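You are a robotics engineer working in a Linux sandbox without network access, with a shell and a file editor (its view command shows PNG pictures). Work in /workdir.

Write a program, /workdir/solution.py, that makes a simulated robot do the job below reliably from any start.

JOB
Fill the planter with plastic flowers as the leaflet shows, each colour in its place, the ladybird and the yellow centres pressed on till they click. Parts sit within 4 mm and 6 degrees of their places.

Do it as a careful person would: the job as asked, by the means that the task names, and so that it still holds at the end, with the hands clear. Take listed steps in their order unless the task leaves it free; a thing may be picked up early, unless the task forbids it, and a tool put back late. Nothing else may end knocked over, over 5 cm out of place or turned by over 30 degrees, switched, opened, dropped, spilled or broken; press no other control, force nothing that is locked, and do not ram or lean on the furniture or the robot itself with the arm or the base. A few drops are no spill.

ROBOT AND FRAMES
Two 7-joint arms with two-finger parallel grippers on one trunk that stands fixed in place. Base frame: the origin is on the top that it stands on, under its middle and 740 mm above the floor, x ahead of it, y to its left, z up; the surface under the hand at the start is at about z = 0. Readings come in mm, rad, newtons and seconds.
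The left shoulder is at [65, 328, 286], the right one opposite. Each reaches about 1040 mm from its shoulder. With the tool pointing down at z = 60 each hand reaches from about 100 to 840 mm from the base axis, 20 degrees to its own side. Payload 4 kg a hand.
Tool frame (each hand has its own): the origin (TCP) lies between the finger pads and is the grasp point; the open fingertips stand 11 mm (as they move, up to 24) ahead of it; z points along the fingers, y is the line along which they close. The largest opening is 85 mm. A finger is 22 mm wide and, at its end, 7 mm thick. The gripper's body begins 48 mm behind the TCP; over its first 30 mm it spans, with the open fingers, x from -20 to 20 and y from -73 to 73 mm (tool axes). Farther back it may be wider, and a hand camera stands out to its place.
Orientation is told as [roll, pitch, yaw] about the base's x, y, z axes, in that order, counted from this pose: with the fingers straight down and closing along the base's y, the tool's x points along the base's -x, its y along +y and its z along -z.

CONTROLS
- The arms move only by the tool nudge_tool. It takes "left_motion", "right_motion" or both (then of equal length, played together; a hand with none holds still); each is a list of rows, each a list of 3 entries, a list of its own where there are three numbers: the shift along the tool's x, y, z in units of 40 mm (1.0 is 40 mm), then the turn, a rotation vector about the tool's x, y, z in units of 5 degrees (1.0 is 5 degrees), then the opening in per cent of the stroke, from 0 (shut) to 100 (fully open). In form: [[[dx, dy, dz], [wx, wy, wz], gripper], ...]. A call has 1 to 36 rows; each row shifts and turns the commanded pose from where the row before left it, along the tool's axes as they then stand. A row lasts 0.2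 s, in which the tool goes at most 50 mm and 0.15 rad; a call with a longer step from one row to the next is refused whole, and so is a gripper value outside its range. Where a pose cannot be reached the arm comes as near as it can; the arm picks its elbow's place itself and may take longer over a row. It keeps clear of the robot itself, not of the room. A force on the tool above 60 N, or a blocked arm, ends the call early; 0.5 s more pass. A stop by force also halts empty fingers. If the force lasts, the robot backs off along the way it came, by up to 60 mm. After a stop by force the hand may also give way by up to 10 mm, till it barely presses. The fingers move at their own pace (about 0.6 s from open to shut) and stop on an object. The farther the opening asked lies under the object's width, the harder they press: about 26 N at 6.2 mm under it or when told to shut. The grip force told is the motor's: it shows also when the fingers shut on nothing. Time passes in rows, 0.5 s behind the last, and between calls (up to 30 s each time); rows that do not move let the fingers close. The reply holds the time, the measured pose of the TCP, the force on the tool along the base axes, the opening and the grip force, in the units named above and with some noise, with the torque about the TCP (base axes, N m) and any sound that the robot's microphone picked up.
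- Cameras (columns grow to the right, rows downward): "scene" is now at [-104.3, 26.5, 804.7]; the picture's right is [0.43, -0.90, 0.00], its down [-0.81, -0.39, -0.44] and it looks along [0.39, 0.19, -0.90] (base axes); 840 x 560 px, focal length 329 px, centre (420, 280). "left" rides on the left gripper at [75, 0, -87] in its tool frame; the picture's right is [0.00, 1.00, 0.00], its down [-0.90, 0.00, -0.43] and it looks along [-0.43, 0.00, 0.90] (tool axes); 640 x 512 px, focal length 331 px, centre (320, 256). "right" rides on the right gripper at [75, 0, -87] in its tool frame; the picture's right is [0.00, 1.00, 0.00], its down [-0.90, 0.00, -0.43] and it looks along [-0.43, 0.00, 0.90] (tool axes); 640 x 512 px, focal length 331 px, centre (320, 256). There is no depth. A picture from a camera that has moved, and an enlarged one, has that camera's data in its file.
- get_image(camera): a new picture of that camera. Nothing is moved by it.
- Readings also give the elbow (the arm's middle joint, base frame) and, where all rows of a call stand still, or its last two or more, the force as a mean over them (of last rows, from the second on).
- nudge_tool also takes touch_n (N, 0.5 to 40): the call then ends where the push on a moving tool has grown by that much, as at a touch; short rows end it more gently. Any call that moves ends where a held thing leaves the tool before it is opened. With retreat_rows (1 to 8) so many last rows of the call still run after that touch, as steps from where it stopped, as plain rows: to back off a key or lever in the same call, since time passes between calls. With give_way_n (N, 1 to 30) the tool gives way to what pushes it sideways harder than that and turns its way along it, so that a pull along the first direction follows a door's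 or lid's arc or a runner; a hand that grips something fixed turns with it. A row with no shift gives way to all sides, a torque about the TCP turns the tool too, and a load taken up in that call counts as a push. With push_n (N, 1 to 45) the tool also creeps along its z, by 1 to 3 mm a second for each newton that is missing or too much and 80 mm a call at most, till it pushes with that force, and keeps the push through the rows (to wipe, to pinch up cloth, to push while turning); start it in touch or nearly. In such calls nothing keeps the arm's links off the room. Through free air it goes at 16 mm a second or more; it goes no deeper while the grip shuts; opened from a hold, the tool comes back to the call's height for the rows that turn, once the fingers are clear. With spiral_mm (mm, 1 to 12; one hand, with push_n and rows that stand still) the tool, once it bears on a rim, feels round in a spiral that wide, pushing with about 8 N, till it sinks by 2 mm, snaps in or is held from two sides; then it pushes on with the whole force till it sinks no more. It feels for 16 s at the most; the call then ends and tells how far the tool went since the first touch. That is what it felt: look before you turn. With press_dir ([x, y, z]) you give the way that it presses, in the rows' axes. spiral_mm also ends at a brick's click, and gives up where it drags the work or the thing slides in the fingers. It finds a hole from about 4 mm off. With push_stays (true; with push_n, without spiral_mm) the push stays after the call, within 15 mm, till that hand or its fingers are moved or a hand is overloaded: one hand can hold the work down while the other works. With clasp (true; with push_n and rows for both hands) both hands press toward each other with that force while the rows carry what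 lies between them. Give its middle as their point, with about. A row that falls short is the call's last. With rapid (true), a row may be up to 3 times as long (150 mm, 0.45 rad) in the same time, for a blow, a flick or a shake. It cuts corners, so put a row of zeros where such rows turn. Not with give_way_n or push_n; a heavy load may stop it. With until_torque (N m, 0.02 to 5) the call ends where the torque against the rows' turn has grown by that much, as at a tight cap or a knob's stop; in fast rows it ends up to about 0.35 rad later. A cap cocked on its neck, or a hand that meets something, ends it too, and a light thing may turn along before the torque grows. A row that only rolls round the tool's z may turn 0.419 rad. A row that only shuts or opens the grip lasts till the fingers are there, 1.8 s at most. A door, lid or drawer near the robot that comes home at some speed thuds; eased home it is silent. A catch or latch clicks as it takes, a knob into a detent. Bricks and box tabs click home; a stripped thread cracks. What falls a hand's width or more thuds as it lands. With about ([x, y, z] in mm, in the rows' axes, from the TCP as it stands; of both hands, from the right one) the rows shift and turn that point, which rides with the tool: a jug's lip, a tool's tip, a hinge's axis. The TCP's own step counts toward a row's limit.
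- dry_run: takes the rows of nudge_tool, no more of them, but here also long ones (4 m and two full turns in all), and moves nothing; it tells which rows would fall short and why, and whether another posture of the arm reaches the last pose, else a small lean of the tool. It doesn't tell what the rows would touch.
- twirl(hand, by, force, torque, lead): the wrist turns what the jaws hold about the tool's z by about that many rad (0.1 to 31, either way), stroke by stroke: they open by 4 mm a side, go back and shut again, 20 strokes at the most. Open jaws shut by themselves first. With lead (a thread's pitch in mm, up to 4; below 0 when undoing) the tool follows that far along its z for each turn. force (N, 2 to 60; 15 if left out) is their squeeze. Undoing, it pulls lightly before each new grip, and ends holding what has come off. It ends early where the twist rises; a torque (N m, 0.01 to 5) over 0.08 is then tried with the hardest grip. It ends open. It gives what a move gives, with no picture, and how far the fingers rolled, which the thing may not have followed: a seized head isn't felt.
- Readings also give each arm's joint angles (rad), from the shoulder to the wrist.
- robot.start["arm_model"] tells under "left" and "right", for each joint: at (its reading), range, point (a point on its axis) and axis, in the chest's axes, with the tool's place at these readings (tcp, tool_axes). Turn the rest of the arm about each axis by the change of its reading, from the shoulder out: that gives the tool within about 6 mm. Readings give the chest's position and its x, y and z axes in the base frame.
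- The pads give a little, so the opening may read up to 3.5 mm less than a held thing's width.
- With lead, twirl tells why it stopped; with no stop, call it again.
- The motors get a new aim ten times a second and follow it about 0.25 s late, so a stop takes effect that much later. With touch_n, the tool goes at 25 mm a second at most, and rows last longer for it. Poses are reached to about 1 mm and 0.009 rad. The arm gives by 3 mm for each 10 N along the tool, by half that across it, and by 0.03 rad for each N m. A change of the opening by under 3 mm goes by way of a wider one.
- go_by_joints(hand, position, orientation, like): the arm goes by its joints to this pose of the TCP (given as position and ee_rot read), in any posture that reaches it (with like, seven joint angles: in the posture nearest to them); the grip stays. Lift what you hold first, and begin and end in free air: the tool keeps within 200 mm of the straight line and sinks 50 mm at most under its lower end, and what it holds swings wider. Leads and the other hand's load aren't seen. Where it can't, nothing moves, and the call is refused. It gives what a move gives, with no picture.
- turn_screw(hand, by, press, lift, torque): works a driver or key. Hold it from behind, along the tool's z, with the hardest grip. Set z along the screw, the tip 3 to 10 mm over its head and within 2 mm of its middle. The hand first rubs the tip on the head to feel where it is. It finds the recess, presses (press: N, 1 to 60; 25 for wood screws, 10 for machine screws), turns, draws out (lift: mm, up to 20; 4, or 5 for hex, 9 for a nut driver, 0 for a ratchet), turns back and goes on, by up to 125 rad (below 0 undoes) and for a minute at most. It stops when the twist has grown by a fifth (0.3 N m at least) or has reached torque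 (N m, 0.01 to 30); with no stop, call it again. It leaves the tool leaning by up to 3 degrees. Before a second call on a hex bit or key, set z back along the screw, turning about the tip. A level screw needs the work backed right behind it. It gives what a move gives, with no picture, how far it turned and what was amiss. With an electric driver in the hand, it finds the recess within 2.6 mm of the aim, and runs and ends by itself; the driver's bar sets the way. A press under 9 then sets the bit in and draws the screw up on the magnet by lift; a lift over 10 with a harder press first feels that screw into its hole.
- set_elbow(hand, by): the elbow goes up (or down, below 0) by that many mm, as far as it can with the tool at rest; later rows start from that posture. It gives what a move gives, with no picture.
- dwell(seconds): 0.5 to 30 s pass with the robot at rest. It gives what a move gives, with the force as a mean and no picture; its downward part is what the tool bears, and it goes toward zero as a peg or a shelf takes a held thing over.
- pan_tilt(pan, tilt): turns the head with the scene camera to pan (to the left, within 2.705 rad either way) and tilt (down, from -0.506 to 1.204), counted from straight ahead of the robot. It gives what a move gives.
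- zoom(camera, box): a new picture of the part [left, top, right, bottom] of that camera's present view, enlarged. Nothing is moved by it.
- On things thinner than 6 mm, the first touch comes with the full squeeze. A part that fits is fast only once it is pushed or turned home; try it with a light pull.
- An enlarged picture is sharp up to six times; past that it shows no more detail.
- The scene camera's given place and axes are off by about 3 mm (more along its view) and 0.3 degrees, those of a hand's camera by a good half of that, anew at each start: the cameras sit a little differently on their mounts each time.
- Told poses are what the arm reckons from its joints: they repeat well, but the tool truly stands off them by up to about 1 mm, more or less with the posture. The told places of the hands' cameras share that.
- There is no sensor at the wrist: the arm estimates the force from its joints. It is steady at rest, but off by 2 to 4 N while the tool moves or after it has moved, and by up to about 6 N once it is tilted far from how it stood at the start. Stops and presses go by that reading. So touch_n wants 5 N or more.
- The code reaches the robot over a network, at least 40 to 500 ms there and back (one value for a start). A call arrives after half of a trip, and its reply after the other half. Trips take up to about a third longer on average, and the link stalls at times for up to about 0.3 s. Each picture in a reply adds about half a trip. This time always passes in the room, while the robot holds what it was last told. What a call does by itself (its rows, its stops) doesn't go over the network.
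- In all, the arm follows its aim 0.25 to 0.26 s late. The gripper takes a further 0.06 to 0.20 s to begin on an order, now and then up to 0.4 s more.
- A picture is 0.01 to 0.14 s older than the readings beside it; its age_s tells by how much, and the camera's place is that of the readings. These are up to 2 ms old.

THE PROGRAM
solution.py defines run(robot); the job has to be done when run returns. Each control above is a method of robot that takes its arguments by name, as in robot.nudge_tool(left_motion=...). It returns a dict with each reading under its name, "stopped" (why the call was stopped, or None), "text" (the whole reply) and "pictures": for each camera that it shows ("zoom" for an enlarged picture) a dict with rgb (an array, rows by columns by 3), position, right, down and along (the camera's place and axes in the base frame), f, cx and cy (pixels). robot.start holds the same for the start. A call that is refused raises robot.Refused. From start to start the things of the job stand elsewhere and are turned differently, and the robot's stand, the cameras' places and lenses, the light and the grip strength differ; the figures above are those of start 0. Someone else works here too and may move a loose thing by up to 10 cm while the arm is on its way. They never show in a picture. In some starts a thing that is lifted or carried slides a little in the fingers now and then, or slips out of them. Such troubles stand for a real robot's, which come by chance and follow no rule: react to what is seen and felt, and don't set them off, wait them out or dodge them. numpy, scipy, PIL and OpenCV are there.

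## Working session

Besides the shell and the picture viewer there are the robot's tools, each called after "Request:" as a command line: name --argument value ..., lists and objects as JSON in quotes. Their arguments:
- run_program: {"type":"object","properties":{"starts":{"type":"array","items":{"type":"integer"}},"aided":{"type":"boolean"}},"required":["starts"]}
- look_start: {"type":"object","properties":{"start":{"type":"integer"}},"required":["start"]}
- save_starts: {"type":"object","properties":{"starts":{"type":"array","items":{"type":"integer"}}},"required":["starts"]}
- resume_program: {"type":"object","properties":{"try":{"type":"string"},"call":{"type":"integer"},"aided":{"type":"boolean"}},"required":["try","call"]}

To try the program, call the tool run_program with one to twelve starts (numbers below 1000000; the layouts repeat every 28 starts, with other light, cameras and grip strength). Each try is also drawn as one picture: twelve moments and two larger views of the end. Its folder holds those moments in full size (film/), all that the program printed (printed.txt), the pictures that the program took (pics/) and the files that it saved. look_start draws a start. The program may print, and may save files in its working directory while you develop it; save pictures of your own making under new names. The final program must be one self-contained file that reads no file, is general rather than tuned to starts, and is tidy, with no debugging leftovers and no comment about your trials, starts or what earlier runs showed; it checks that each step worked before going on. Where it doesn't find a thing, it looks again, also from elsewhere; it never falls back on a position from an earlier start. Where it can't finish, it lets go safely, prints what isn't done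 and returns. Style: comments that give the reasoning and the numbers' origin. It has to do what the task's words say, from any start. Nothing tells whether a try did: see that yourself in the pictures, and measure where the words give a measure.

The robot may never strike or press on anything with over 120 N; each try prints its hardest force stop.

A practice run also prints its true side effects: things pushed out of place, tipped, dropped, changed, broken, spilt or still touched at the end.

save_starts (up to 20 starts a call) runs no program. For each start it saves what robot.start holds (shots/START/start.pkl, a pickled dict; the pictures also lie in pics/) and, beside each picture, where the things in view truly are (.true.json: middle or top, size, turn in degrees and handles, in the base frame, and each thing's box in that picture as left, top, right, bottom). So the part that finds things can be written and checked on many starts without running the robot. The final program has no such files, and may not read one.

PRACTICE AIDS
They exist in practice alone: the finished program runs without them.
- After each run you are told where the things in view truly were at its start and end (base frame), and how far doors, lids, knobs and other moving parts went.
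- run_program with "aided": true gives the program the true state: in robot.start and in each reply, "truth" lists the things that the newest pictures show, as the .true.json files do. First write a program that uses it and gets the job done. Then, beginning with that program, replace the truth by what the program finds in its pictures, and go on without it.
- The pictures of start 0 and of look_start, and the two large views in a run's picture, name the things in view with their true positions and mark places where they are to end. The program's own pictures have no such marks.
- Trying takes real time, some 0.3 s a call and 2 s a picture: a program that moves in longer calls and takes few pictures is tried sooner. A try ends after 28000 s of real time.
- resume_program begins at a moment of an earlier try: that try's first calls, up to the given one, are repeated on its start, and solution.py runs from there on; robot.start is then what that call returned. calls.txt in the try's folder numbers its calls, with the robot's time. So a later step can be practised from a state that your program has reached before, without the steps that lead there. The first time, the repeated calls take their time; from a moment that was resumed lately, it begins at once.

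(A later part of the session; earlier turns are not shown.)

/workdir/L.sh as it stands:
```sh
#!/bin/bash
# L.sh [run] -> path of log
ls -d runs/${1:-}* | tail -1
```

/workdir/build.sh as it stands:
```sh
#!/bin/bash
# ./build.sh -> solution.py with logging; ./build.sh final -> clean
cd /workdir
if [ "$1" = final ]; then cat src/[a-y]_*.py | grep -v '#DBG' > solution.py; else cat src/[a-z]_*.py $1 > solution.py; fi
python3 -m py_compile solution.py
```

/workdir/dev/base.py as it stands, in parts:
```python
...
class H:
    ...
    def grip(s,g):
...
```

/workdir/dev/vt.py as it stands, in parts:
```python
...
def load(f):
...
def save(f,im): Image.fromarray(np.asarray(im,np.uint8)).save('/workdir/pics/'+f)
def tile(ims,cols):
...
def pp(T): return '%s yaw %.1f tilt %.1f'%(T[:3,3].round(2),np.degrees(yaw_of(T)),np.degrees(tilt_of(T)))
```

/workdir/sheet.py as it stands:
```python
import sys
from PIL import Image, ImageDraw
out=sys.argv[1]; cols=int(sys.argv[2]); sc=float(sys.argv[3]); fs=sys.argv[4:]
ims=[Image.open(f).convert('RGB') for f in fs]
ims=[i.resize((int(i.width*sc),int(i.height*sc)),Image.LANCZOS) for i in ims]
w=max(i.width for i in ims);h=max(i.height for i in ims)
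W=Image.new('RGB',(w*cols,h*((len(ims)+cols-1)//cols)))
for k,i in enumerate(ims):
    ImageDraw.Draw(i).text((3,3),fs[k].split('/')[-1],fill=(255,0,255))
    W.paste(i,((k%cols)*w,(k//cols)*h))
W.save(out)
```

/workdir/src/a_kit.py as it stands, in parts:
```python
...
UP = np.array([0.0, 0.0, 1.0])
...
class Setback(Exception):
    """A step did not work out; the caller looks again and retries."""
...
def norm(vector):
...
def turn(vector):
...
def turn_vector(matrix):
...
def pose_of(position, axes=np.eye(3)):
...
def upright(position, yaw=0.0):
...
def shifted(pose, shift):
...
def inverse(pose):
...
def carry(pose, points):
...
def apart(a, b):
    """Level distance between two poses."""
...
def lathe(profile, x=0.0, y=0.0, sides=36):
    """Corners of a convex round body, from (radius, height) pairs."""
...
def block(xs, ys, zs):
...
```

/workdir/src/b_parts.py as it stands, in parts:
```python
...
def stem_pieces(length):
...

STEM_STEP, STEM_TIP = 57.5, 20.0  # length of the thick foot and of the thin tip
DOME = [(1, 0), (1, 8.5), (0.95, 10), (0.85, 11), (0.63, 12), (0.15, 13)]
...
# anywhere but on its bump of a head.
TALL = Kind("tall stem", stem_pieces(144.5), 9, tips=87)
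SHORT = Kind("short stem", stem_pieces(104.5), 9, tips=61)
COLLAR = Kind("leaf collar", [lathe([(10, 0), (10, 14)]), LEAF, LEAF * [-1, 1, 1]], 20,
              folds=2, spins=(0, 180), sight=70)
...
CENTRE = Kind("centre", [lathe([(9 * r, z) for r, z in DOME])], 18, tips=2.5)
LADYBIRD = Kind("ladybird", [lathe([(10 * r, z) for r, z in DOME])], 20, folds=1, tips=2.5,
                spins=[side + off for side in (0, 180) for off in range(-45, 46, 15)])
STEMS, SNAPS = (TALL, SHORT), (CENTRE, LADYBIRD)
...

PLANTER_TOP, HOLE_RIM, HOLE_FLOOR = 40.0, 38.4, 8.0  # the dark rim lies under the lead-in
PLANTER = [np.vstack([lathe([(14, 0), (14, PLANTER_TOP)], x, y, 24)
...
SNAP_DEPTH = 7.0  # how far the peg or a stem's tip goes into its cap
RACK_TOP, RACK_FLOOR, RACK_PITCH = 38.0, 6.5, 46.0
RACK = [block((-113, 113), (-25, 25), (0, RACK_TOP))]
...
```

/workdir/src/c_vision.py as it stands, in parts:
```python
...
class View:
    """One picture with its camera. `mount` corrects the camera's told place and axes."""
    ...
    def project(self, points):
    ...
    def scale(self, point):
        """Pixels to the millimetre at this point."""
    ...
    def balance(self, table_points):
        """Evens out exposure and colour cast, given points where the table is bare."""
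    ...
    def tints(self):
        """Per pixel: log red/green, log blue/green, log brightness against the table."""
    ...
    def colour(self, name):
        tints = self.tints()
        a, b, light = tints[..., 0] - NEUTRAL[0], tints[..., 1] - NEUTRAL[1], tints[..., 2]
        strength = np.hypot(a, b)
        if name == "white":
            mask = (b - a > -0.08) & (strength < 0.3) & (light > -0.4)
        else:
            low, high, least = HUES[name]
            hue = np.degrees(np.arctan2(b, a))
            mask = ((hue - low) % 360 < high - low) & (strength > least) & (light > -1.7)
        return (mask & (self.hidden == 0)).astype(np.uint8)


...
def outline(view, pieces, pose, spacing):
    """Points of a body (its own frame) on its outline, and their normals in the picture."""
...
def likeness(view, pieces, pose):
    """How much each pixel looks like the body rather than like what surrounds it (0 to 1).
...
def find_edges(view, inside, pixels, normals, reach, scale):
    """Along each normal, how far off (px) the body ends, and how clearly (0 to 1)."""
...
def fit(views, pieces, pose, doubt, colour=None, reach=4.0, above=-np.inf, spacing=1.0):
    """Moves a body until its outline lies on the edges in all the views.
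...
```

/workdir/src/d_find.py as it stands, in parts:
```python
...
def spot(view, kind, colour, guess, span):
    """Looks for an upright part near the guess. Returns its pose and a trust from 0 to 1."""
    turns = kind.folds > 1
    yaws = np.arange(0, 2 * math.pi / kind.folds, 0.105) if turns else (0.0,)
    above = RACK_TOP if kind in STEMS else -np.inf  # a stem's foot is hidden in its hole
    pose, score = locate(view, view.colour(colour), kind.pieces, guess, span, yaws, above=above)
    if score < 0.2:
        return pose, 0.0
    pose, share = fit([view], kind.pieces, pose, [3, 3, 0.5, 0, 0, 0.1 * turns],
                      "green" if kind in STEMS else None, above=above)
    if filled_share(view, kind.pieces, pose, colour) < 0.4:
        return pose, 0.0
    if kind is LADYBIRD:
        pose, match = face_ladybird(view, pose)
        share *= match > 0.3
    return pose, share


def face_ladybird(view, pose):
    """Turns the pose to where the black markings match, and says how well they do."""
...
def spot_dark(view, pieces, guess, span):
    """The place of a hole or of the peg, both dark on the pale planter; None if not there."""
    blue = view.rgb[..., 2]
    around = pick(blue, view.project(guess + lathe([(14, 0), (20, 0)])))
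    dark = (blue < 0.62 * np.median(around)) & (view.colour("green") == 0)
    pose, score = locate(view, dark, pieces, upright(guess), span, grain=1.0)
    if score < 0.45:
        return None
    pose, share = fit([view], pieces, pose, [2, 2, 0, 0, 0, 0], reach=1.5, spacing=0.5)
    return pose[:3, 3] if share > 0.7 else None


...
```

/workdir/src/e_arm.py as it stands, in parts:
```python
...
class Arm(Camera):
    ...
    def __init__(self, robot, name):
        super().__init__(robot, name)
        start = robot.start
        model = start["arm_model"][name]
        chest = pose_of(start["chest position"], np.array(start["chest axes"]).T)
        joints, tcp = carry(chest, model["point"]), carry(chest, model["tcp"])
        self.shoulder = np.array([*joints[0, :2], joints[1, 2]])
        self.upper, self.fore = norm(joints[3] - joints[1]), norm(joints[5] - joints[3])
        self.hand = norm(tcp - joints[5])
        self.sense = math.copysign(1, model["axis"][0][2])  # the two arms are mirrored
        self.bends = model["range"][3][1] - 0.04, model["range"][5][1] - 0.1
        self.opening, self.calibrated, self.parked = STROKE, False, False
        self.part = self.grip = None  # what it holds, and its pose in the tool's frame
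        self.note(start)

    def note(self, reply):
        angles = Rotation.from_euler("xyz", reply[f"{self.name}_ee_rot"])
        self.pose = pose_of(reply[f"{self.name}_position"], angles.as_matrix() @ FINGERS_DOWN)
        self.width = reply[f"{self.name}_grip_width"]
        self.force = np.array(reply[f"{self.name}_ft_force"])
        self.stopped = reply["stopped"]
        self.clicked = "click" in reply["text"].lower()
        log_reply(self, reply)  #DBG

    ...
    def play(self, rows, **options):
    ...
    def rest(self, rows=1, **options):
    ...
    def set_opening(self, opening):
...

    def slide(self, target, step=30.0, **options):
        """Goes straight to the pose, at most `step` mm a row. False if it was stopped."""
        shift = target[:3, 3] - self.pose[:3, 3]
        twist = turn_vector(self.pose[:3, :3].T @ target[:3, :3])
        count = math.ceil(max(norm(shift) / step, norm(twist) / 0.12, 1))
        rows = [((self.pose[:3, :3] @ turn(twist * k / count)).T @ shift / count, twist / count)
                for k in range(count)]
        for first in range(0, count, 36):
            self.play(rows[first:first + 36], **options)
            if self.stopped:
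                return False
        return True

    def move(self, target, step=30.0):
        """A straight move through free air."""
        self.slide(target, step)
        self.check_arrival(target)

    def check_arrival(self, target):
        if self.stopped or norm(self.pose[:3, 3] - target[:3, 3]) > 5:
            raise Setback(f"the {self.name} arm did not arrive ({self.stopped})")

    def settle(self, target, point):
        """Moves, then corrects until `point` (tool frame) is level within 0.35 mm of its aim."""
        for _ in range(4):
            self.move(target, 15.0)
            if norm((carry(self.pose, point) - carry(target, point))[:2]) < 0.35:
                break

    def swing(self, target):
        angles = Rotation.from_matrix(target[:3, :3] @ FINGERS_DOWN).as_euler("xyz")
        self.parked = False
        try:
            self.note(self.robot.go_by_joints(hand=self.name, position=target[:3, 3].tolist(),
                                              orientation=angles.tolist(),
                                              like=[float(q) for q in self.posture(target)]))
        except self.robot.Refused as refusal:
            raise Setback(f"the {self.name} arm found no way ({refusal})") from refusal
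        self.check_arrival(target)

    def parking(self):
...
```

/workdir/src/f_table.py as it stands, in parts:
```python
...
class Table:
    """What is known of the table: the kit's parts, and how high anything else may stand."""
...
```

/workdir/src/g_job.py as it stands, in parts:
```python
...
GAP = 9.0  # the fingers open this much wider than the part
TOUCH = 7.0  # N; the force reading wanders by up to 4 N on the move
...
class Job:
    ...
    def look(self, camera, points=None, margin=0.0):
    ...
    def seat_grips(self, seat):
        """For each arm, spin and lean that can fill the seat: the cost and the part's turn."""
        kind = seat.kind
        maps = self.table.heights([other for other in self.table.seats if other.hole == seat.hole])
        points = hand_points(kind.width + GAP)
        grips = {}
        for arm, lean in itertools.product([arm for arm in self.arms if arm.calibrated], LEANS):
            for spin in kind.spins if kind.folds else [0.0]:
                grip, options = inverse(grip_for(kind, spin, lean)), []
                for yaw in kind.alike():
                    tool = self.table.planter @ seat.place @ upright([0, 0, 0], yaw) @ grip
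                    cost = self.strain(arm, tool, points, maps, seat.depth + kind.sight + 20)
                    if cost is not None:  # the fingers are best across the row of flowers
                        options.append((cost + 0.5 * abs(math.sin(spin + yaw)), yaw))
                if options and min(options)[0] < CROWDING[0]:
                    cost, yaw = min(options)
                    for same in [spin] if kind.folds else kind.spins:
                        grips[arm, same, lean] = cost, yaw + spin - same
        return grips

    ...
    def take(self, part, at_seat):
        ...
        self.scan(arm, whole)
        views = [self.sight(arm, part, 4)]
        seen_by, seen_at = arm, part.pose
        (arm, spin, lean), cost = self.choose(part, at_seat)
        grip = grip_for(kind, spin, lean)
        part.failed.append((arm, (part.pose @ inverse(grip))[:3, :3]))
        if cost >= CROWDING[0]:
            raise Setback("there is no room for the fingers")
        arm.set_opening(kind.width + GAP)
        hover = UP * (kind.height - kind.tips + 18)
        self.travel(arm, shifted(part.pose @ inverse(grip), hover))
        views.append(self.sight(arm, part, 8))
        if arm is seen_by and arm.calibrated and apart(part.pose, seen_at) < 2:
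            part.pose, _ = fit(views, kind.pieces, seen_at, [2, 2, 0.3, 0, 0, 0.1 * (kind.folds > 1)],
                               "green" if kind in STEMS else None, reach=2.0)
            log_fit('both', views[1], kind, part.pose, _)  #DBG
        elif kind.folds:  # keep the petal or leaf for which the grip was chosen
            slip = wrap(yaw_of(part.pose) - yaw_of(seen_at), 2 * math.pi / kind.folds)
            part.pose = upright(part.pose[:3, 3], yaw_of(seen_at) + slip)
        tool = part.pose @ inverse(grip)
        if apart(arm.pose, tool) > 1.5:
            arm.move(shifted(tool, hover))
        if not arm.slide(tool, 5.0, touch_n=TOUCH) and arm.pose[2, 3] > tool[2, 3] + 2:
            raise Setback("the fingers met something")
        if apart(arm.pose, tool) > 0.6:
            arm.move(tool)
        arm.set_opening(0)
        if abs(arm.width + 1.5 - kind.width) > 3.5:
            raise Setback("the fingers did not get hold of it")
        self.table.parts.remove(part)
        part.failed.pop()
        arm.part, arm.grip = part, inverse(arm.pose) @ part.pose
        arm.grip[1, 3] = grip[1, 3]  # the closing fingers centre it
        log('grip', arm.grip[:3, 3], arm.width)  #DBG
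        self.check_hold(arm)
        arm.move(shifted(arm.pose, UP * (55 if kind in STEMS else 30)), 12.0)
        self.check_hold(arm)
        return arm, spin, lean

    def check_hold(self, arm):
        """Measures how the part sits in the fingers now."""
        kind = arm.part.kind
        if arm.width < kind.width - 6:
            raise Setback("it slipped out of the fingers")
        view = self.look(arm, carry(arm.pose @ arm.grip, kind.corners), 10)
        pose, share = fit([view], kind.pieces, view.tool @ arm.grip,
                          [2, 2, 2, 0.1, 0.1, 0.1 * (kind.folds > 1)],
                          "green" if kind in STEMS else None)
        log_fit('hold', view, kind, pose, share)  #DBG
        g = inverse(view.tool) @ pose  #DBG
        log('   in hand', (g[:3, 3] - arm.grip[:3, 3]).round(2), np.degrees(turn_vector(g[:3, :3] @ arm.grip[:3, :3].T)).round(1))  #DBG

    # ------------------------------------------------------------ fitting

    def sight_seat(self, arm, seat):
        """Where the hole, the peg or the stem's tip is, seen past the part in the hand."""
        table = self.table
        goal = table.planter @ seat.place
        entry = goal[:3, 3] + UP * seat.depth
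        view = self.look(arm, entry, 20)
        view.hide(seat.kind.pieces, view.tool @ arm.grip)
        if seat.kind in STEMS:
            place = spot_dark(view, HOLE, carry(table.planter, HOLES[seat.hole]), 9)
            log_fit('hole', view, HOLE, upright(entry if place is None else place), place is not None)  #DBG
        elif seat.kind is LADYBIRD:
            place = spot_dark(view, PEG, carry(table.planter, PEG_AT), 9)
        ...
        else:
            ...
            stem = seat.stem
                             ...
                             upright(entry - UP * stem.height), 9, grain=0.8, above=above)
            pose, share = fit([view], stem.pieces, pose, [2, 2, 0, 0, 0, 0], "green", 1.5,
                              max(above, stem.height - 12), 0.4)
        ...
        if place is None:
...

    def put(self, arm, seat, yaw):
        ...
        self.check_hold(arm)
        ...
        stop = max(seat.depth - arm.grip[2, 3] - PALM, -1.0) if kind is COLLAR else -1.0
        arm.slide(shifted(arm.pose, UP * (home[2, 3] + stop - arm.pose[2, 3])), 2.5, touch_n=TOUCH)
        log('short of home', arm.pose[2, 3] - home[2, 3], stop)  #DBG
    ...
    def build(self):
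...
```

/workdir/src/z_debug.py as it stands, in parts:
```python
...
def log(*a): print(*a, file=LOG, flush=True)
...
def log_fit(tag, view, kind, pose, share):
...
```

```bash
cd /workdir
python3 - <<'E'
s=open('src/e_arm.py').read()
s=s.replace('''        self.note(start)

''','''        self.note(start)
        self.aim = self.pose  # rows count from the commanded pose, which is not told

''')
s=s.replace('''        self.clicked = "click" in reply["text"].lower()
''','''        self.heard = str(reply.get("heard") or "")
''')
a=s.index('    def slide(self'); b=s.index('    def swing(self')
s=s[:a]+'''    def slide(self, target, step=30.0, **options):
        """Goes straight to the pose, at most `step` mm a row. False if it was stopped."""
        start, shift = self.aim, target[:3, 3] - self.aim[:3, 3]
        twist = turn_vector(start[:3, :3].T @ target[:3, :3])
        count = min(math.ceil(max(norm(shift) / step, norm(twist) / 0.12, 1)), 36)
        self.play([((start[:3, :3] @ turn(twist * k / count)).T @ shift / count, twist / count)
                   for k in range(count)], **options)
        done = 1.0
        if self.stopped:
            done = (self.pose[:3, 3] - start[:3, 3]) @ shift / max(shift @ shift, 1e-6)
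        self.aim = pose_of(start[:3, 3] + done * shift,
                           start[:3, :3] @ turn(twist * np.clip(done, 0, 1)))
        return not self.stopped

    def move(self, target, step=30.0):
        """A straight move through free air. A press leaves the commanded pose deeper than
        the tool, so the move after it falls short and is made up for."""
        if self.slide(target, step) and norm(self.pose[:3, 3] - target[:3, 3]) > 2:
            self.aim = pose_of(self.pose[:3, 3], self.aim[:3, :3])
            self.slide(target, step)
        self.check_arrival(target)

    def check_arrival(self, target):
        if self.stopped or norm(self.pose[:3, 3] - target[:3, 3]) > 5:
            self.aim = self.pose
            raise Setback(f"the {self.name} arm did not arrive ({self.stopped})")

    def settle(self, target, point):
        """Moves, then corrects until `point` (tool frame) is level within 0.4 mm of its aim.
        The joints stick in steps as small as that, so each correction includes a bob."""
        self.move(target, 15.0)
        for _ in range(4):
            error = (carry(target, point) - carry(self.pose, point)) * [1, 1, 0]
            if norm(error) < 0.4:
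                break
            self.slide(shifted(self.aim, error + UP * 5))
            self.slide(shifted(self.aim, UP * -5), 2.5)

'''+s[b:]
s=s.replace('''            raise Setback(f"the {self.name} arm found no way ({refusal})") from refusal
''','''            raise Setback(f"the {self.name} arm found no way ({refusal})") from refusal
        self.aim = target
''')
open('src/e_arm.py','w').write(s)

s=open('src/g_job.py').read()
a=s.index('    def check_hold'); b=s.index('    # ------------------------------------------------------------ fitting')
s=s[:a]+'''    def check_hold(self, arm):
        """Measures how the part sits in the fingers now."""
        kind = arm.part.kind
        if arm.width < kind.width - 6:
            raise Setback("it slipped out of the fingers")
        view = self.look(arm, carry(arm.pose @ arm.grip, kind.corners), 10)
        pose, share = fit([view], kind.pieces, view.tool @ arm.grip,
                          [2, 2, 0, 0, 0, 0.2 * (kind.folds > 1)] if kind not in STEMS else [1, 1, 3, .05, .05, 0],
                          "green" if kind in STEMS else None)
        if kind is LADYBIRD:
            pose, _ = face_ladybird(view, pose)
        log_fit('hold', view, kind, pose, share)  #DBG
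        g = inverse(view.tool) @ pose
        log('   in hand', (g[:3, 3] - arm.grip[:3, 3]).round(2), np.degrees(turn_vector(g[:3, :3] @ arm.grip[:3, :3].T)).round(1))  #DBG
        arm.grip = g

'''+s[b:]
a=s.index("        arm.slide(shifted(arm.pose, UP * (home[2, 3] + stop"); b=s.index("        arm.set_opening(kind.width + GAP)\n        arm.part = None")
s=s[:a]+'''        for _ in range(3):
            arm.slide(shifted(arm.aim, UP * (home[2, 3] + stop - arm.aim[2, 3])), 2.5, touch_n=TOUCH)
            log('short of home', arm.pose[2, 3] - home[2, 3], stop)  #DBG
            if kind in SNAPS or not arm.stopped or arm.force[2] > 8:
                break
        if kind is not COLLAR:
            for force in (6, 8, 10, 15) if kind in SNAPS else (6,):
                if "snap" not in arm.heard:
                    arm.rest(4, push_n=force)
                    log('pushed', force, arm.pose[2, 3] - home[2, 3])  #DBG
'''+s[b:]
s=s.replace("arm.move(shifted(arm.pose, UP *","arm.move(shifted(arm.aim, UP *")
s=s.replace('''        if apart(arm.pose, tool) > 0.6:
            arm.move(tool)
''','')
s=s.replace('''        self.check_hold(arm)
        arm.move(shifted(arm.aim, UP * (55''','''        if kind not in STEMS:
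            self.check_hold(arm)
        arm.move(shifted(arm.aim, UP * (55''')
open('src/g_job.py','w').write(s)
E
./build.sh; cat > V.sh <<'E'
#!/bin/bash
# V.sh run from-pattern -> condensed log
R=$(./L.sh $1); sed -n "/${2:-=====}/,\$p" $R/log.txt | grep -v '^ *File\|^    [ a-z~]\|travel>' | sed 's/stopped in row \([0-9]*\) ([a-z]* hand): the force on the tool changed.*commanded/TOUCH/; s/np.float64//g; s/ q3 [-0-9.]*//' | cut -c1-${3:-170}
E
chmod +x V.sh
```

```text
(no output)
```

Request:
run_program --starts '[4]' --aided true

```text
start 4: the program ran to its end; ended at 311 s after 201 calls; force stops 0; side effects: none; picture: runs/012_start4/film.png
truly, at the start (base frame, mm): marbled planter middle [213.0, -39.0, 24.0], turned -143.0 degrees; tall stem middle [485.0, -336.0, 78.0], turned -90.0 degrees; flower head middle [380.0, 395.0, 6.0], turned 87.0 degrees; leaf collar middle [274.0, 314.0, 7.0], turned -95.0 degrees; short stem middle [485.0, -428.0, 58.0], turned -90.0 degrees; flower head middle [447.0, -67.0, 6.0], turned 74.0 degrees; tall stem middle [485.0, -382.0, 78.0], turned -90.0 degrees; flower head middle [496.0, 361.0, 6.0], turned -95.0 degrees; leaf collar middle [134.0, 248.0, 7.0], turned 55.0 degrees; short stem middle [485.0, -290.0, 58.0], turned -90.0 degrees; flower head middle [219.0, 209.0, 6.0], turned 114.0 degrees; tall stem middle [485.0, -474.0, 78.0], turned -90.0 degrees; flower head middle [436.0, 195.0, 6.0], turned 53.0 degrees; leaf collar middle [501.0, 278.0, 7.0], turned 64.0 degrees; flower centre middle [148.0, -255.0, 7.0], turned 176.0 degrees; flower centre middle [44.0, -248.0, 7.0], turned -70.0 degrees
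truly, at the end (base frame, mm): marbled planter middle [213.0, -39.0, 24.0], turned -143.0 degrees; tall stem middle [315.0, 25.0, 84.0], turned 22.0 degrees; flower head middle [380.0, 395.0, 6.0], turned 87.0 degrees; leaf collar middle [274.0, 314.0, 7.0], turned -95.0 degrees; short stem middle [171.0, -84.0, 64.0], turned -128.0 degrees; flower head middle [447.0, -67.0, 6.0], turned 74.0 degrees; tall stem middle [485.0, -382.0, 78.0], turned -90.0 degrees; flower head middle [496.0, 361.0, 6.0], turned -95.0 degrees; leaf collar middle [134.0, 248.0, 7.0], turned 55.0 degrees; short stem middle [267.0, -11.0, 64.0], turned -128.0 degrees; flower head middle [219.0, 209.0, 6.0], turned 114.0 degrees; tall stem middle [485.0, -474.0, 78.0], turned -90.0 degrees; flower head middle [436.0, 195.0, 6.0], turned 53.0 degrees; leaf collar middle [501.0, 278.0, 7.0], turned 64.0 degrees; flower centre middle [148.0, -255.0, 7.0], turned 176.0 degrees; flower centre middle [44.0, -248.0, 7.0], turned -70.0 degrees
CRASH Setback('it is no longer where it was seen')
```

```bash
cd /workdir && ./V.sh | grep -v '^  \. \|^#.*\(sight\|hold\)' | head -150
```

```text
===== red ladybird
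choose right [0. 0.] 0.001264600196679472 ((0.06671790691093017), (0.0))
choose right [180.   0.] 0.15867918426034036 ((0.008949342146631917), (0.0))
#35 both ladybird [ 365.5  -282.53    0.48] yaw 148.0 tilt 0.0 share 0.94
grip [-0.33  0.   27.22] 20.8
   in hand [ 1.67  0.14 -0.  ] [ 0. -0.  0.]
   in hand [-0.07  0.13  0.  ] [ 0. -0.  1.]
#38 planter  [212.78 -39.28  -0.  ] yaw -142.5 tilt 0.0 share 1.00
   in hand [ 0.03 -0.09  0.  ] [ 0. -0.  0.]
#40 peg  [272.33  31.66  40.  ] yaw 0.0 tilt 0.0 share 1.00
home [272.97  30.58  67.22] depth 7.0
short of home 0.5769828707901326 -1.0
#41 placed ladybird [271.24  33.34  44.81] yaw 127.5 tilt 0.0 share 1.00
   off [ 1.02 -0.59  4.81] yaw 0.0 tilt 0.0
===== green short stem of flower 2
choose right [90.  0.] 0.035735545827429695 ((6.234076315369997e-05), (-1.5707963267948966))
#43 scan white head [ 683.18 -182.01    0.  ] yaw 18.0 tilt 0.0 share 0.00
choose right [255.   0.] 1.0099928130454447 ((6.234076315369997e-05), (-4.4505895925855405))
#46 both short stem [ 486.06 -290.21    5.94] yaw -0.0 tilt 0.0 share 0.54
grip [ 0.68  0.   84.36] 8.8
   in hand [-0.25  0.04  1.19] [-0.7 -1.5 -0. ]
#48 planter  [213.77 -40.52  -0.  ] yaw -142.6 tilt 0.0 share 0.98
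   in hand [-0.05 -0.17 -0.3 ] [ 0.  -0.4  0. ]
#50 hole  [267.48 -11.61  38.4 ] yaw 0.0 tilt 0.0 share 1.00
home [265.93 -14.25  93.2 ] depth 32.0
short of home 3.3002100704268855 -1.0
short of home 3.200210070426891 -1.0
short of home 3.200210070426891 -1.0
pushed 6 3.200210070426891
#51 placed short stem [267.2  -12.06  10.14] yaw -142.6 tilt 0.0 share 0.81
   off [ 0.28 -0.1   2.14] yaw -0.0 tilt 0.0
===== green short stem of flower 4
choose right [270.   0.] 0.04661834959899892 ((0.0002572199849606899), (-4.71238898038469))
#53 scan white head [ 200.18 -698.22    0.  ] yaw 42.1 tilt 0.0 share 0.00
#54 scan orange head [ 376.12 -552.28    0.  ] yaw 60.2 tilt 0.0 share 0.00
#55 scan orange head [ 286.27 -549.18    0.  ] yaw 24.1 tilt 0.0 share 0.00
choose right [255.   0.] 1.0253177265916626 ((0.0002572199849606899), (-4.4505895925855405))
#58 both short stem [ 485.8  -428.27    6.18] yaw -0.0 tilt 0.0 share 0.56
grip [ 0.2   0.   85.72] 8.8
   in hand [-0.33  0.18  1.11] [-0.9 -0.8 -0. ]
#60 planter  [213.82 -40.01  -0.  ] yaw -142.7 tilt 0.0 share 1.00
   in hand [-0.06 -0.33 -0.24] [ 0.3 -0.5  0. ]
#62 hole  [172.32 -83.9   38.4 ] yaw 0.0 tilt 0.0 share 1.00
home [171.65 -85.96  94.57] depth 32.0
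short of home 3.2304578212433057 -1.0
short of home 3.1304578212433114 -1.0
short of home 3.1304578212433114 -1.0
pushed 6 3.030457821243303
#63 placed short stem [171.64 -84.65   9.74] yaw -142.7 tilt 0.0 share 0.80
   off [ 0.61 -0.1   1.74] yaw -0.0 tilt 0.0
===== green tall stem of flower 1
choose right [90.  0.] 0.027329343767534733 ((3.453681620467955e-05), (-1.5707963267948966))
#65 scan white head [ 683.84 -178.71    0.02] yaw 15.5 tilt 0.0 share 0.19
choose right [105.   0.] 1.0127227183813166 ((3.453681620467955e-05), (-1.8325957145940461))
#68 both tall stem [ 486.08 -336.14    5.96] yaw -0.0 tilt 0.0 share 0.69
grip [ -0.45   0.   112.14] 8.8
   in hand [-0.61 -0.45  0.81] [ 0.8 -1.2  0. ]
#70 planter  [213.9  -39.42  -0.  ] yaw -143.0 tilt 0.0 share 1.00
   in hand [-0.43 -0.48  1.76] [0.4 0.9 0. ]
#72 hole  [315.09  24.84  38.4 ] yaw 0.0 tilt 0.0 share 1.00
home [315.08  26.73 122.71] depth 32.0
short of home 1.4877716709712558 -1.0
pushed 6 1.4877716709712558
#73 placed tall stem [315.08  23.95  11.09] yaw -143.0 tilt 0.0 share 0.85
   off [1.05 0.22 3.09] yaw 0.0 tilt 0.0
===== green tall stem of flower 3
choose right [180.   0.] 7.454796707798482e-07 ((0.00012915784560247592), (-3.141592653589793))
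#75 scan short stem [ 474.35 -383.      6.48] yaw -0.0 tilt 0.0 share 0.45
#76 scan white head [ 227.46 -721.23    0.  ] yaw 24.1 tilt 0.0 share 0.00
#77 scan white head [ 203.29 -747.28    0.  ] yaw 48.1 tilt 0.0 share 0.00
#78 scan white head [ 202.47 -783.8     0.  ] yaw 66.2 tilt 0.0 share 0.00
#79 scan orange head [ 353.06 -565.42    0.  ] yaw 60.2 tilt 0.0 share 0.00
#80 scan orange head [ 264.25 -561.65    0.  ] yaw 0.0 tilt 0.0 share 0.00
#81 scan yellow centre [ 475.78 -382.44   -0.02] yaw 0.0 tilt 0.0 share 0.00
#82 scan yellow centre [ 219.52 -766.18    0.  ] yaw 0.0 tilt 0.0 share 0.00
Traceback (most recent call last):
<run_path>.Setback: it is no longer where it was seen
```

```bash
cd /workdir && R=$(./L.sh); ./V.sh "" '#40 peg' | head -14; ./V.sh "" '#73' | grep '#74'; python3 -c "
import json
for t in json.load(open('shots/4/pics/000_scene.true.json')): print(t) if isinstance(t,str) else print(t.get('name'),t.get('size'))" | sort | uniq -c | head -20; python3 sheet.py pics/a.png 3 0.7 $R/dbg_041.jpg $R/dbg_046.jpg $R/dbg_049.jpg $R/dbg_072.jpg $R/dbg_073.jpg $R/dbg_074.jpg
```

```text
#40 peg  [272.33  31.66  40.  ] yaw 0.0 tilt 0.0 share 1.00
  . r 150.6 put>settle>move [273.2, 30.5, 76.9] [0.004, 0.002, -0.894] F [-0.3, 1.5, 0.4] w 20.8 23.6  
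home [272.97  30.58  67.22] depth 7.0
  . r 152.3 put [272.6, 31.3, 67.8] [0.006, 0.002, -0.894] F [0.3, 1.2, 4.4] w 20.8 23.9  ['heard: snap']
short of home 0.5769828707901326 -1.0
  . r 153.5 put>set_opening>rest [272.3, 30.8, 66.2] [0.002, -0.005, -0.894] F [1.3, 0.2, 2.1] w 29.1 0.1  
  . r 154.8 put>move [272.8, 31.0, 101.5] [0.002, -0.005, -0.894] F [0.4, 1.5, 0.7] w 29.1 0.1  
#41 placed ladybird [271.24  33.34  44.81] yaw 127.5 tilt 0.0 share 1.00
   off [ 1.02 -0.59  4.81] yaw 0.0 tilt 0.0
===== green short stem of flower 2
choose right [90.  0.] 0.035735545827429695 ((6.234076315369997e-05), (-1.5707963267948966))
#42 sight short stem [ 485.98 -290.87    6.33] yaw -0.0 tilt 0.0 share 0.96
#43 scan white head [ 683.18 -182.01    0.  ] yaw 18.0 tilt 0.0 share 0.00
#44 sight short stem [ 486.02 -290.81    6.29] yaw -0.0 tilt 0.0 share 0.96
#74 sight tall stem [ 490.58 -382.57    6.43] yaw 0.0 tilt 0.0 share 0.29
      1 things
      1 time_s
```

View /workdir/pics/a.png

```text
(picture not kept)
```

```bash
cd /workdir && R=$(./L.sh); echo $R; ls $R/pics | wc -l; ls $R/pics | tail -30 | tr '\n' ' '; python3 -c "
import json
for t in json.load(open('shots/4/pics/000_scene.true.json'))['things']: print({k:v for k,v in t.items() if 'size' in k or k=='name'})" | sort | uniq -c | head -20; du -sh runs; df -h . | tail -1; nproc
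```

```text
runs/012_start4
194
204_right.json 204_right.png 207_zoom.json 207_zoom.png 208_zoom.json 208_zoom.png 217_zoom.json 217_zoom.png 220_right.json 220_right.png 221_zoom.json 221_zoom.png 222_right.json 222_right.png 223_zoom.json 223_zoom.png 224_zoom.json 224_zoom.png 225_zoom.json 225_zoom.png 226_zoom.json 226_zoom.png 227_zoom.json 227_zoom.png 228_zoom.json 228_zoom.png 229_zoom.json 229_zoom.png 230_zoom.json 230_zoom.png       2 {'name': 'flower centre', 'size': [18.0, 18.0, 13.0]}
      5 {'name': 'flower head', 'size': [49.0, 48.0, 12.0]}
      3 {'name': 'leaf collar', 'size': [62.0, 20.0, 14.0]}
      1 {'name': 'marbled planter', 'size': [310.0, 74.0, 47.0]}
      2 {'name': 'short stem', 'size': [12.0, 12.0, 104.0]}
      3 {'name': 'tall stem', 'size': [12.0, 12.0, 144.0]}
293M	runs
/dev/vda        252G  1.8G   80G   3% /
2
```

```bash
cd /workdir && cat > dev/t1.py <<'E'
exec(open('/workdir/dev/vt.py').read())
R='runs/012_start4/pics/'
fs=sorted(glob.glob(R+'*_zoom.png'))
# match dbg pictures to raw files
def raw(n):
    d=cv2.resize(cv2.imread('runs/012_start4/dbg_%03d.jpg'%n)[...,::-1],(32,32),interpolation=cv2.INTER_AREA).astype(float)
    return min(fs,key=lambda f:np.abs(cv2.resize(np.array(Image.open(f).convert('RGB')),(32,32),interpolation=cv2.INTER_AREA)-d).mean())
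T=Table(); ims=[]
for n in (46,49,73,74):
    f=raw(n); v=View(load(f)); v.balance(block(np.arange(70,700,4),np.arange(-600,600,4),[0])); print(n,f,v.gain.round(2))
    t=v.tints(); g=-np.maximum(t[...,0],t[...,1])
    ims+= [v.rgb[:,170:470],v.colour('green')[:,170:470]*255,np.clip(128+g*400,0,255)[:,170:470],(g>0.03)[:,170:470]*255]
save('a.png',cv2.resize(tile(ims,8),None,fx=.55,fy=.55,interpolation=cv2.INTER_AREA))
print([raw(n) for n in (33,34,41)])
E
python3 dev/t1.py; grep calibrated runs/012_start4/log.txt
```

```text
46 runs/012_start4/pics/125_zoom.png [1.47 1.47 1.45]
49 runs/012_start4/pics/136_zoom.png [1.3  1.21 1.11]
73 runs/012_start4/pics/217_zoom.png [1.42 1.32 1.19]
74 runs/012_start4/pics/221_zoom.png [1.07 1.05 0.98]
['runs/012_start4/pics/088_zoom.png', 'runs/012_start4/pics/093_zoom.png', 'runs/012_start4/pics/111_zoom.png']
calibrated left [-0.51 -0.72  1.8   0.    0.    0.    0.46  0.73 -0.  ] 20 0.10573684348241179
calibrated right [ 2.85 -1.39 -2.15 -0.    0.    0.    4.38 -0.24 -0.  ] 20 0.08693063974799317
```

View /workdir/pics/a.png

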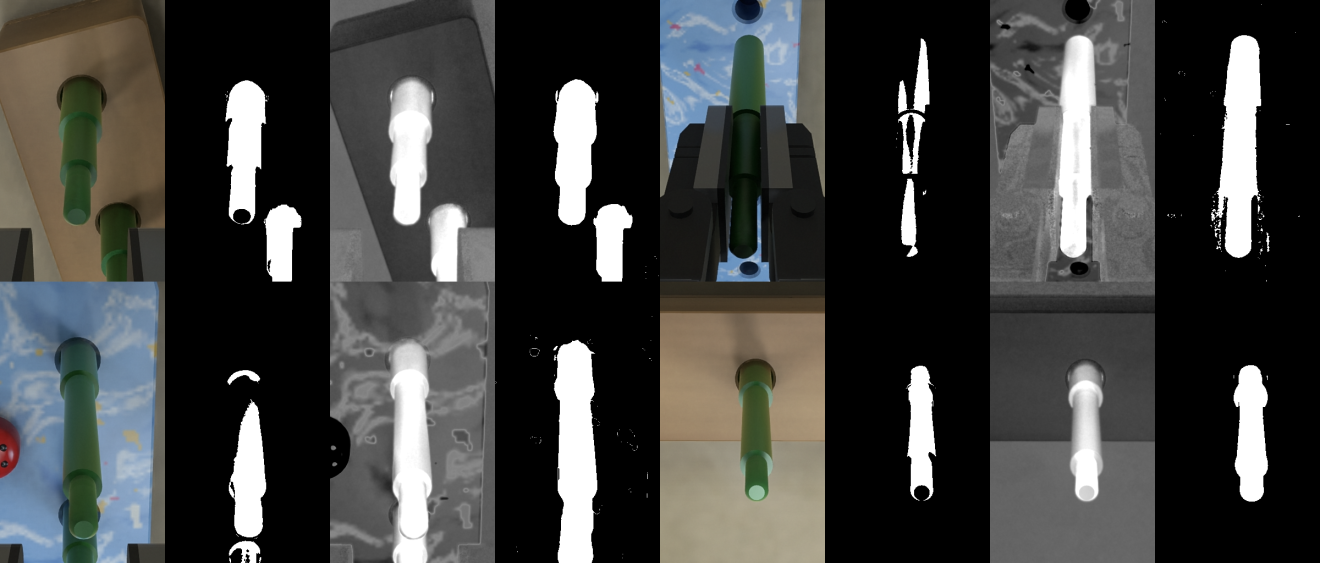

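```bash
cd /workdir && cat > dev/t2.py <<'E'
exec(open('/workdir/dev/vt.py').read())
R='runs/012_start4/pics/'
m=np.array([2.85,-1.39,-2.15,0,0,0])
V=[(View(load(R+'%s_zoom.png'%n),m),p) for n,p in [('088',[365.9,-282.9,0]),('093',[365.3,-282.4,0]),('111',[272.3,31.7,40])]]
E=[]
for v,p in V:
    pose,s=fit([v],LADYBIRD.pieces,upright(p),[3,3,0,0,0,0])
    pts,n=outline(v,LADYBIRD.pieces,pose,.7); px=v.project(carry(pose,pts)); sc=v.scale(pose[:3,3])
    g,c=find_edges(v,likeness(v,LADYBIRD.pieces,pose),px,n,1.5,sc); E.append((v,px+n*g[:,None],n,sc,pose)); print(pp(pose),s,(g/sc).mean(),(g/sc).std())
def prof(q): return [(q[0],0),(q[0],q[1]),(q[0]*.95,q[2]),(q[0]*.85,q[3]),(q[0]*.63,q[4]),(q[0]*.15,13)]
def res(q):
    r=[]
    for k,(v,e,n,sc,pose) in enumerate(E):
        P=v.project(carry(pose,lathe(prof(q)))+[q[5+2*k],q[6+2*k],0])
        r.append(((P@n.T).max(0)-(e*n).sum(1))/sc)
    return np.concatenate(r+[(q[:5]-q0[:5])*.05])
q0=np.array([10,8.5,10,11,12,0,0,0,0,0,0.]); r=least_squares(res,q0,loss='soft_l1',f_scale=.1); print(r.x.round(2),r.fun.std())
E
python3 dev/t2.py
```

```text
[ 366.27 -282.66    0.  ] yaw -0.0 tilt 0.0 0.8382352941176471 0.38314548125003284 0.31408536124851144
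[ 364.64 -282.59    0.  ] yaw 0.0 tilt 0.0 0.8115942028985508 0.3623186052423378 0.32724575045443915
[272.35  31.96  40.  ] yaw 0.0 tilt 0.0 0.8695652173913043 0.29208218962541777 0.26412039206800947
[10.39  8.23  9.97 11.   12.    0.18  0.26  0.28  0.31 -0.19 -0.27] 0.20552681140641427
```

```bash
cd /workdir && python3 - <<'E'
def sub(f,*pairs):
    s=open(f).read()
    for a,b in pairs:
        assert a in s,(f,a); s=s.replace(a,b)
    open(f,'w').write(s)
open('dev/sub.py','w').write('''def sub(f,*pairs):
    s=open(f).read()
    for a,b in pairs:
        assert a in s,(f,a); s=s.replace(a,b)
    open(f,'w').write(s)
def between(f,a,b,new):
    s=open(f).read(); i=s.index(a); j=s.index(b,i) if b else len(s); open(f,'w').write(s[:i]+new+s[j:])
''')
sub('src/b_parts.py',('stem_pieces(144.5)','stem_pieces(144)'),('stem_pieces(104.5)','stem_pieces(104)'),('= 57.5, 20.0','= 58.0, 20.0'),
 ('[lathe([(10 * r, z) for r, z in DOME])], 20,','[lathe([(10.4 * r, z) for r, z in DOME])], 21,'),('40.0, 38.4, 8.0','40.0, 38.4, 12.0'),('38.0, 6.5, 46.0','38.0, 6.0, 46.0'))
sub('src/c_vision.py',('''        else:
            low, high''','''        elif name == "greenish":  # a glossy stem seen end on mirrors what is under it
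            mask = tints[..., :2].max(axis=2) < -0.08
        else:
            low, high'''))
sub('src/d_find.py',('''    above = RACK_TOP if kind in STEMS else -np.inf  # a stem's foot is hidden in its hole
''','''    above = -np.inf
    if kind in STEMS:
        colour, above = "greenish", RACK_TOP  # its foot is hidden in a hole
'''),('"green" if kind in STEMS else None','colour if kind in STEMS else None'),('view.colour("green") == 0','view.colour("greenish") == 0'))
sub('src/g_job.py',('"green" if kind in STEMS else None, reach=2.0','"greenish" if kind in STEMS else None, 2.0, RACK_TOP if kind in STEMS else -np.inf'),
 ('"green" if kind','"greenish" if kind'),('view.colour("green")','view.colour("greenish")'),('"green", 1.5','"greenish", 1.5'),
 ('cost + 0.5 * abs(math.sin(spin + yaw))','cost + 2 * abs(abs(math.sin(spin + yaw)) - (0 if kind in STEMS else 0.8))'))
E
./build.sh
```

```text
(no output)
```

Request:
run_program --starts '[4]' --aided true

```text
start 4: the program ran to its end; ended at 282 s after 175 calls; force stops 0; side effects: none; picture: runs/013_start4/film.png
truly, at the start (base frame, mm): marbled planter middle [213.0, -39.0, 24.0], turned -143.0 degrees; tall stem middle [485.0, -336.0, 78.0], turned -90.0 degrees; flower head middle [380.0, 395.0, 6.0], turned 87.0 degrees; leaf collar middle [274.0, 314.0, 7.0], turned -95.0 degrees; short stem middle [485.0, -428.0, 58.0], turned -90.0 degrees; flower head middle [447.0, -67.0, 6.0], turned 74.0 degrees; tall stem middle [485.0, -382.0, 78.0], turned -90.0 degrees; flower head middle [496.0, 361.0, 6.0], turned -95.0 degrees; leaf collar middle [134.0, 248.0, 7.0], turned 55.0 degrees; short stem middle [485.0, -290.0, 58.0], turned -90.0 degrees; flower head middle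 [219.0, 209.0, 6.0], turned 114.0 degrees; tall stem middle [485.0, -474.0, 78.0], turned -90.0 degrees; flower head middle [436.0, 195.0, 6.0], turned 53.0 degrees; leaf collar middle [501.0, 278.0, 7.0], turned 64.0 degrees; flower centre middle [148.0, -255.0, 7.0], turned 176.0 degrees; flower centre middle [44.0, -248.0, 7.0], turned -70.0 degrees
truly, at the end (base frame, mm): marbled planter middle [213.0, -41.0, 24.0], turned -143.0 degrees; tall stem middle [406.0, -77.0, 6.0], turned -155.0 degrees; flower head middle [380.0, 395.0, 6.0], turned 87.0 degrees; leaf collar middle [274.0, 314.0, 7.0], turned -95.0 degrees; short stem middle [171.0, -85.0, 64.0], turned -129.0 degrees; flower head middle [447.0, -67.0, 6.0], turned 74.0 degrees; tall stem middle [485.0, -382.0, 78.0], turned -90.0 degrees; flower head middle [496.0, 361.0, 6.0], turned -95.0 degrees; leaf collar middle [134.0, 248.0, 7.0], turned 55.0 degrees; short stem middle [267.0, -13.0, 64.0], turned 23.0 degrees; flower head middle [219.0, 209.0, 6.0], turned 114.0 degrees; tall stem middle [485.0, -474.0, 78.0], turned -90.0 degrees; flower head middle [436.0, 195.0, 6.0], turned 53.0 degrees; leaf collar middle [501.0, 278.0, 7.0], turned 64.0 degrees; flower centre middle [148.0, -255.0, 7.0], turned 176.0 degrees; flower centre middle [44.0, -248.0, 7.0], turned -70.0 degrees
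CRASH Setback('the right arm did not arrive (stopped (right hand): the held thing left the tool; the commanded pose is now the measured one)')
```

```bash
cd /workdir && ./V.sh "" "tall stem of flower 5" | grep -v '^  \. \|^#.*\(sight\|hold\|scan\)' | head -150
```

```text
(no output)
```

```bash
cd /workdir && R=$(./L.sh); ./V.sh | grep '==\|in hand\|off\|grip\|short of\|heard'; tail -42 $R/log.txt | grep -v '^ *File\|^    [ a-z~]'| cut -c1-200; tail -3 $R/calls.txt
```

```text
===== red ladybird
grip [-0.12  0.   26.97] 20.8
   in hand [ 0.87  0.15 -0.  ] [-0.  0. -0.]
   in hand [-0.06  0.01  0.  ] [-0.  0. -0.]
   in hand [ 1.13  0.02 -0.  ] [-0.  0. -0.]
  . r 151.7 put [271.9, 29.0, 69.4] [0.0, -0.002, -1.702] F [0.7, 2.7, -1.1] w 20.8 24.0 TOUCH pose now l ['heard: snap']
short of home 2.428788312924496 -1.0
   off [-1.89  0.8   1.2 ] yaw 0.0 tilt 0.0
===== green short stem of flower 2
grip [ 0.04  0.   85.09] 8.8
   in hand [-1.24  0.08  0.96] [-0.1  0.7  0. ]
   in hand [-0.45  0.08  0.88] [-0.   0.4  0. ]
short of home 24.112173796157407 -1.0
short of home 24.012173796157413 -1.0
short of home -0.5878262038425959 -1.0
   off [0.46 0.09 0.65] yaw 0.0 tilt 0.0
===== green short stem of flower 4
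grip [-0.26  0.   85.7 ] 8.8
   in hand [-0.7  -0.18  2.46] [ 0.3 -0.1  0. ]
   in hand [ 0.14  0.25 -0.28] [-0.2  1.6  0. ]
short of home 24.064595759324504 -1.0
short of home -0.23540424067550703 -1.0
   off [1.51 0.05 0.39] yaw 0.0 tilt 0.0
===== green tall stem of flower 1
grip [ -0.11   0.   110.7 ] 8.8
   in hand [-0.98  0.17  0.49] [-0.1  0.7 -0. ]
  . r 257.5 take>travel>swing [486.6, -332.7, 247.2] [-0.004, 0.0, -1.836] F [0.5, 0.5, -0.4] w 17.6 0.1 q3 0.033  
#63 sight tall stem [ 485.87 -336.76    5.89] yaw 0.0 tilt 0.0 share 0.87
#64 scan white head [ 379.02 -658.52    0.02] yaw 40.2 tilt 0.0 share 0.31
#65 scan yellow centre [ 386.31 -566.16    0.04] yaw 0.0 tilt 0.0 share 0.53
#66 sight tall stem [ 485.87 -336.84    5.85] yaw 0.0 tilt 0.0 share 0.86
choose right [105.   0.] 1.0126957546517623 (np.float64(3.552156787276114e-05), np.float64(-1.8325957145940461))
  . r 260.6 take>set_opening>rest [486.5, -332.5, 247.3] [-0.002, 0.0, -1.836] F [0.3, 1.1, 0.3] w 17.6 0.1 q3 0.033  
  . r 268.9 take>travel>swing [485.6, -336.9, 247.3] [0.0, -0.002, 1.833] F [-1.0, 1.0, 0.8] w 18.0 0.0 q3 0.03  
  . r 270.0 take>travel>move [485.9, -337.2, 192.2] [0.002, -0.002, 1.833] F [0.0, 1.5, 2.0] w 17.6 0.1 q3 0.031  
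#67 sight tall stem [ 485.7  -335.73    5.67] yaw 0.0 tilt 0.0 share 0.99
#68 both tall stem [ 485.91 -336.48    6.3 ] yaw 0.0 tilt 0.0 share 0.92
  . r 274.4 take [486.1, -336.8, 117.1] [0.0, -0.002, 1.833] F [-0.1, 0.4, 1.4] w 17.6 0.0 q3 0.035  
  . r 275.5 take>set_opening>rest [486.0, -336.8, 117.0] [0.0, -0.002, 1.833] F [0.0, 0.2, 1.6] w 8.8 24.2 q3 0.035  
grip [ -0.11   0.   110.7 ] 8.8
  . r 277.1 take>move [485.7, -336.7, 172.6] [0.0, -0.002, 1.833] F [0.3, -0.2, 0.4] w 8.8 24.0 q3 0.044  
#69 hold tall stem [ 485.69 -336.31   61.48] yaw -0.0 tilt 0.6 share 1.00
   in hand [-0.98  0.17  0.49] [-0.1  0.7 -0. ]
  . r 279.2 put>travel>move [485.4, -337.4, 300.7] [0.0, -0.002, 1.833] F [0.9, 1.4, -0.3] w 8.8 23.1 q3 0.058  
  . r 282.4 put>travel>swing [373.5, -25.7, 300.9] [0.003, -0.01, -2.841] F [0.7, 0.3, -0.4] w 0.0 19.4 q3 0.005 stopped (right hand): the held thing left the tool; the commanded pose is now the measu
Traceback (most recent call last):
<run_path>.Setback: the right arm did not arrive (stopped (right hand): the held thing left the tool; the commanded pose is now the measured one)

173 277.3 s zoom
174 279.2 s nudge_tool
175 282.4 s go_by_joints
```

View /workdir/runs/013_start4/film.png

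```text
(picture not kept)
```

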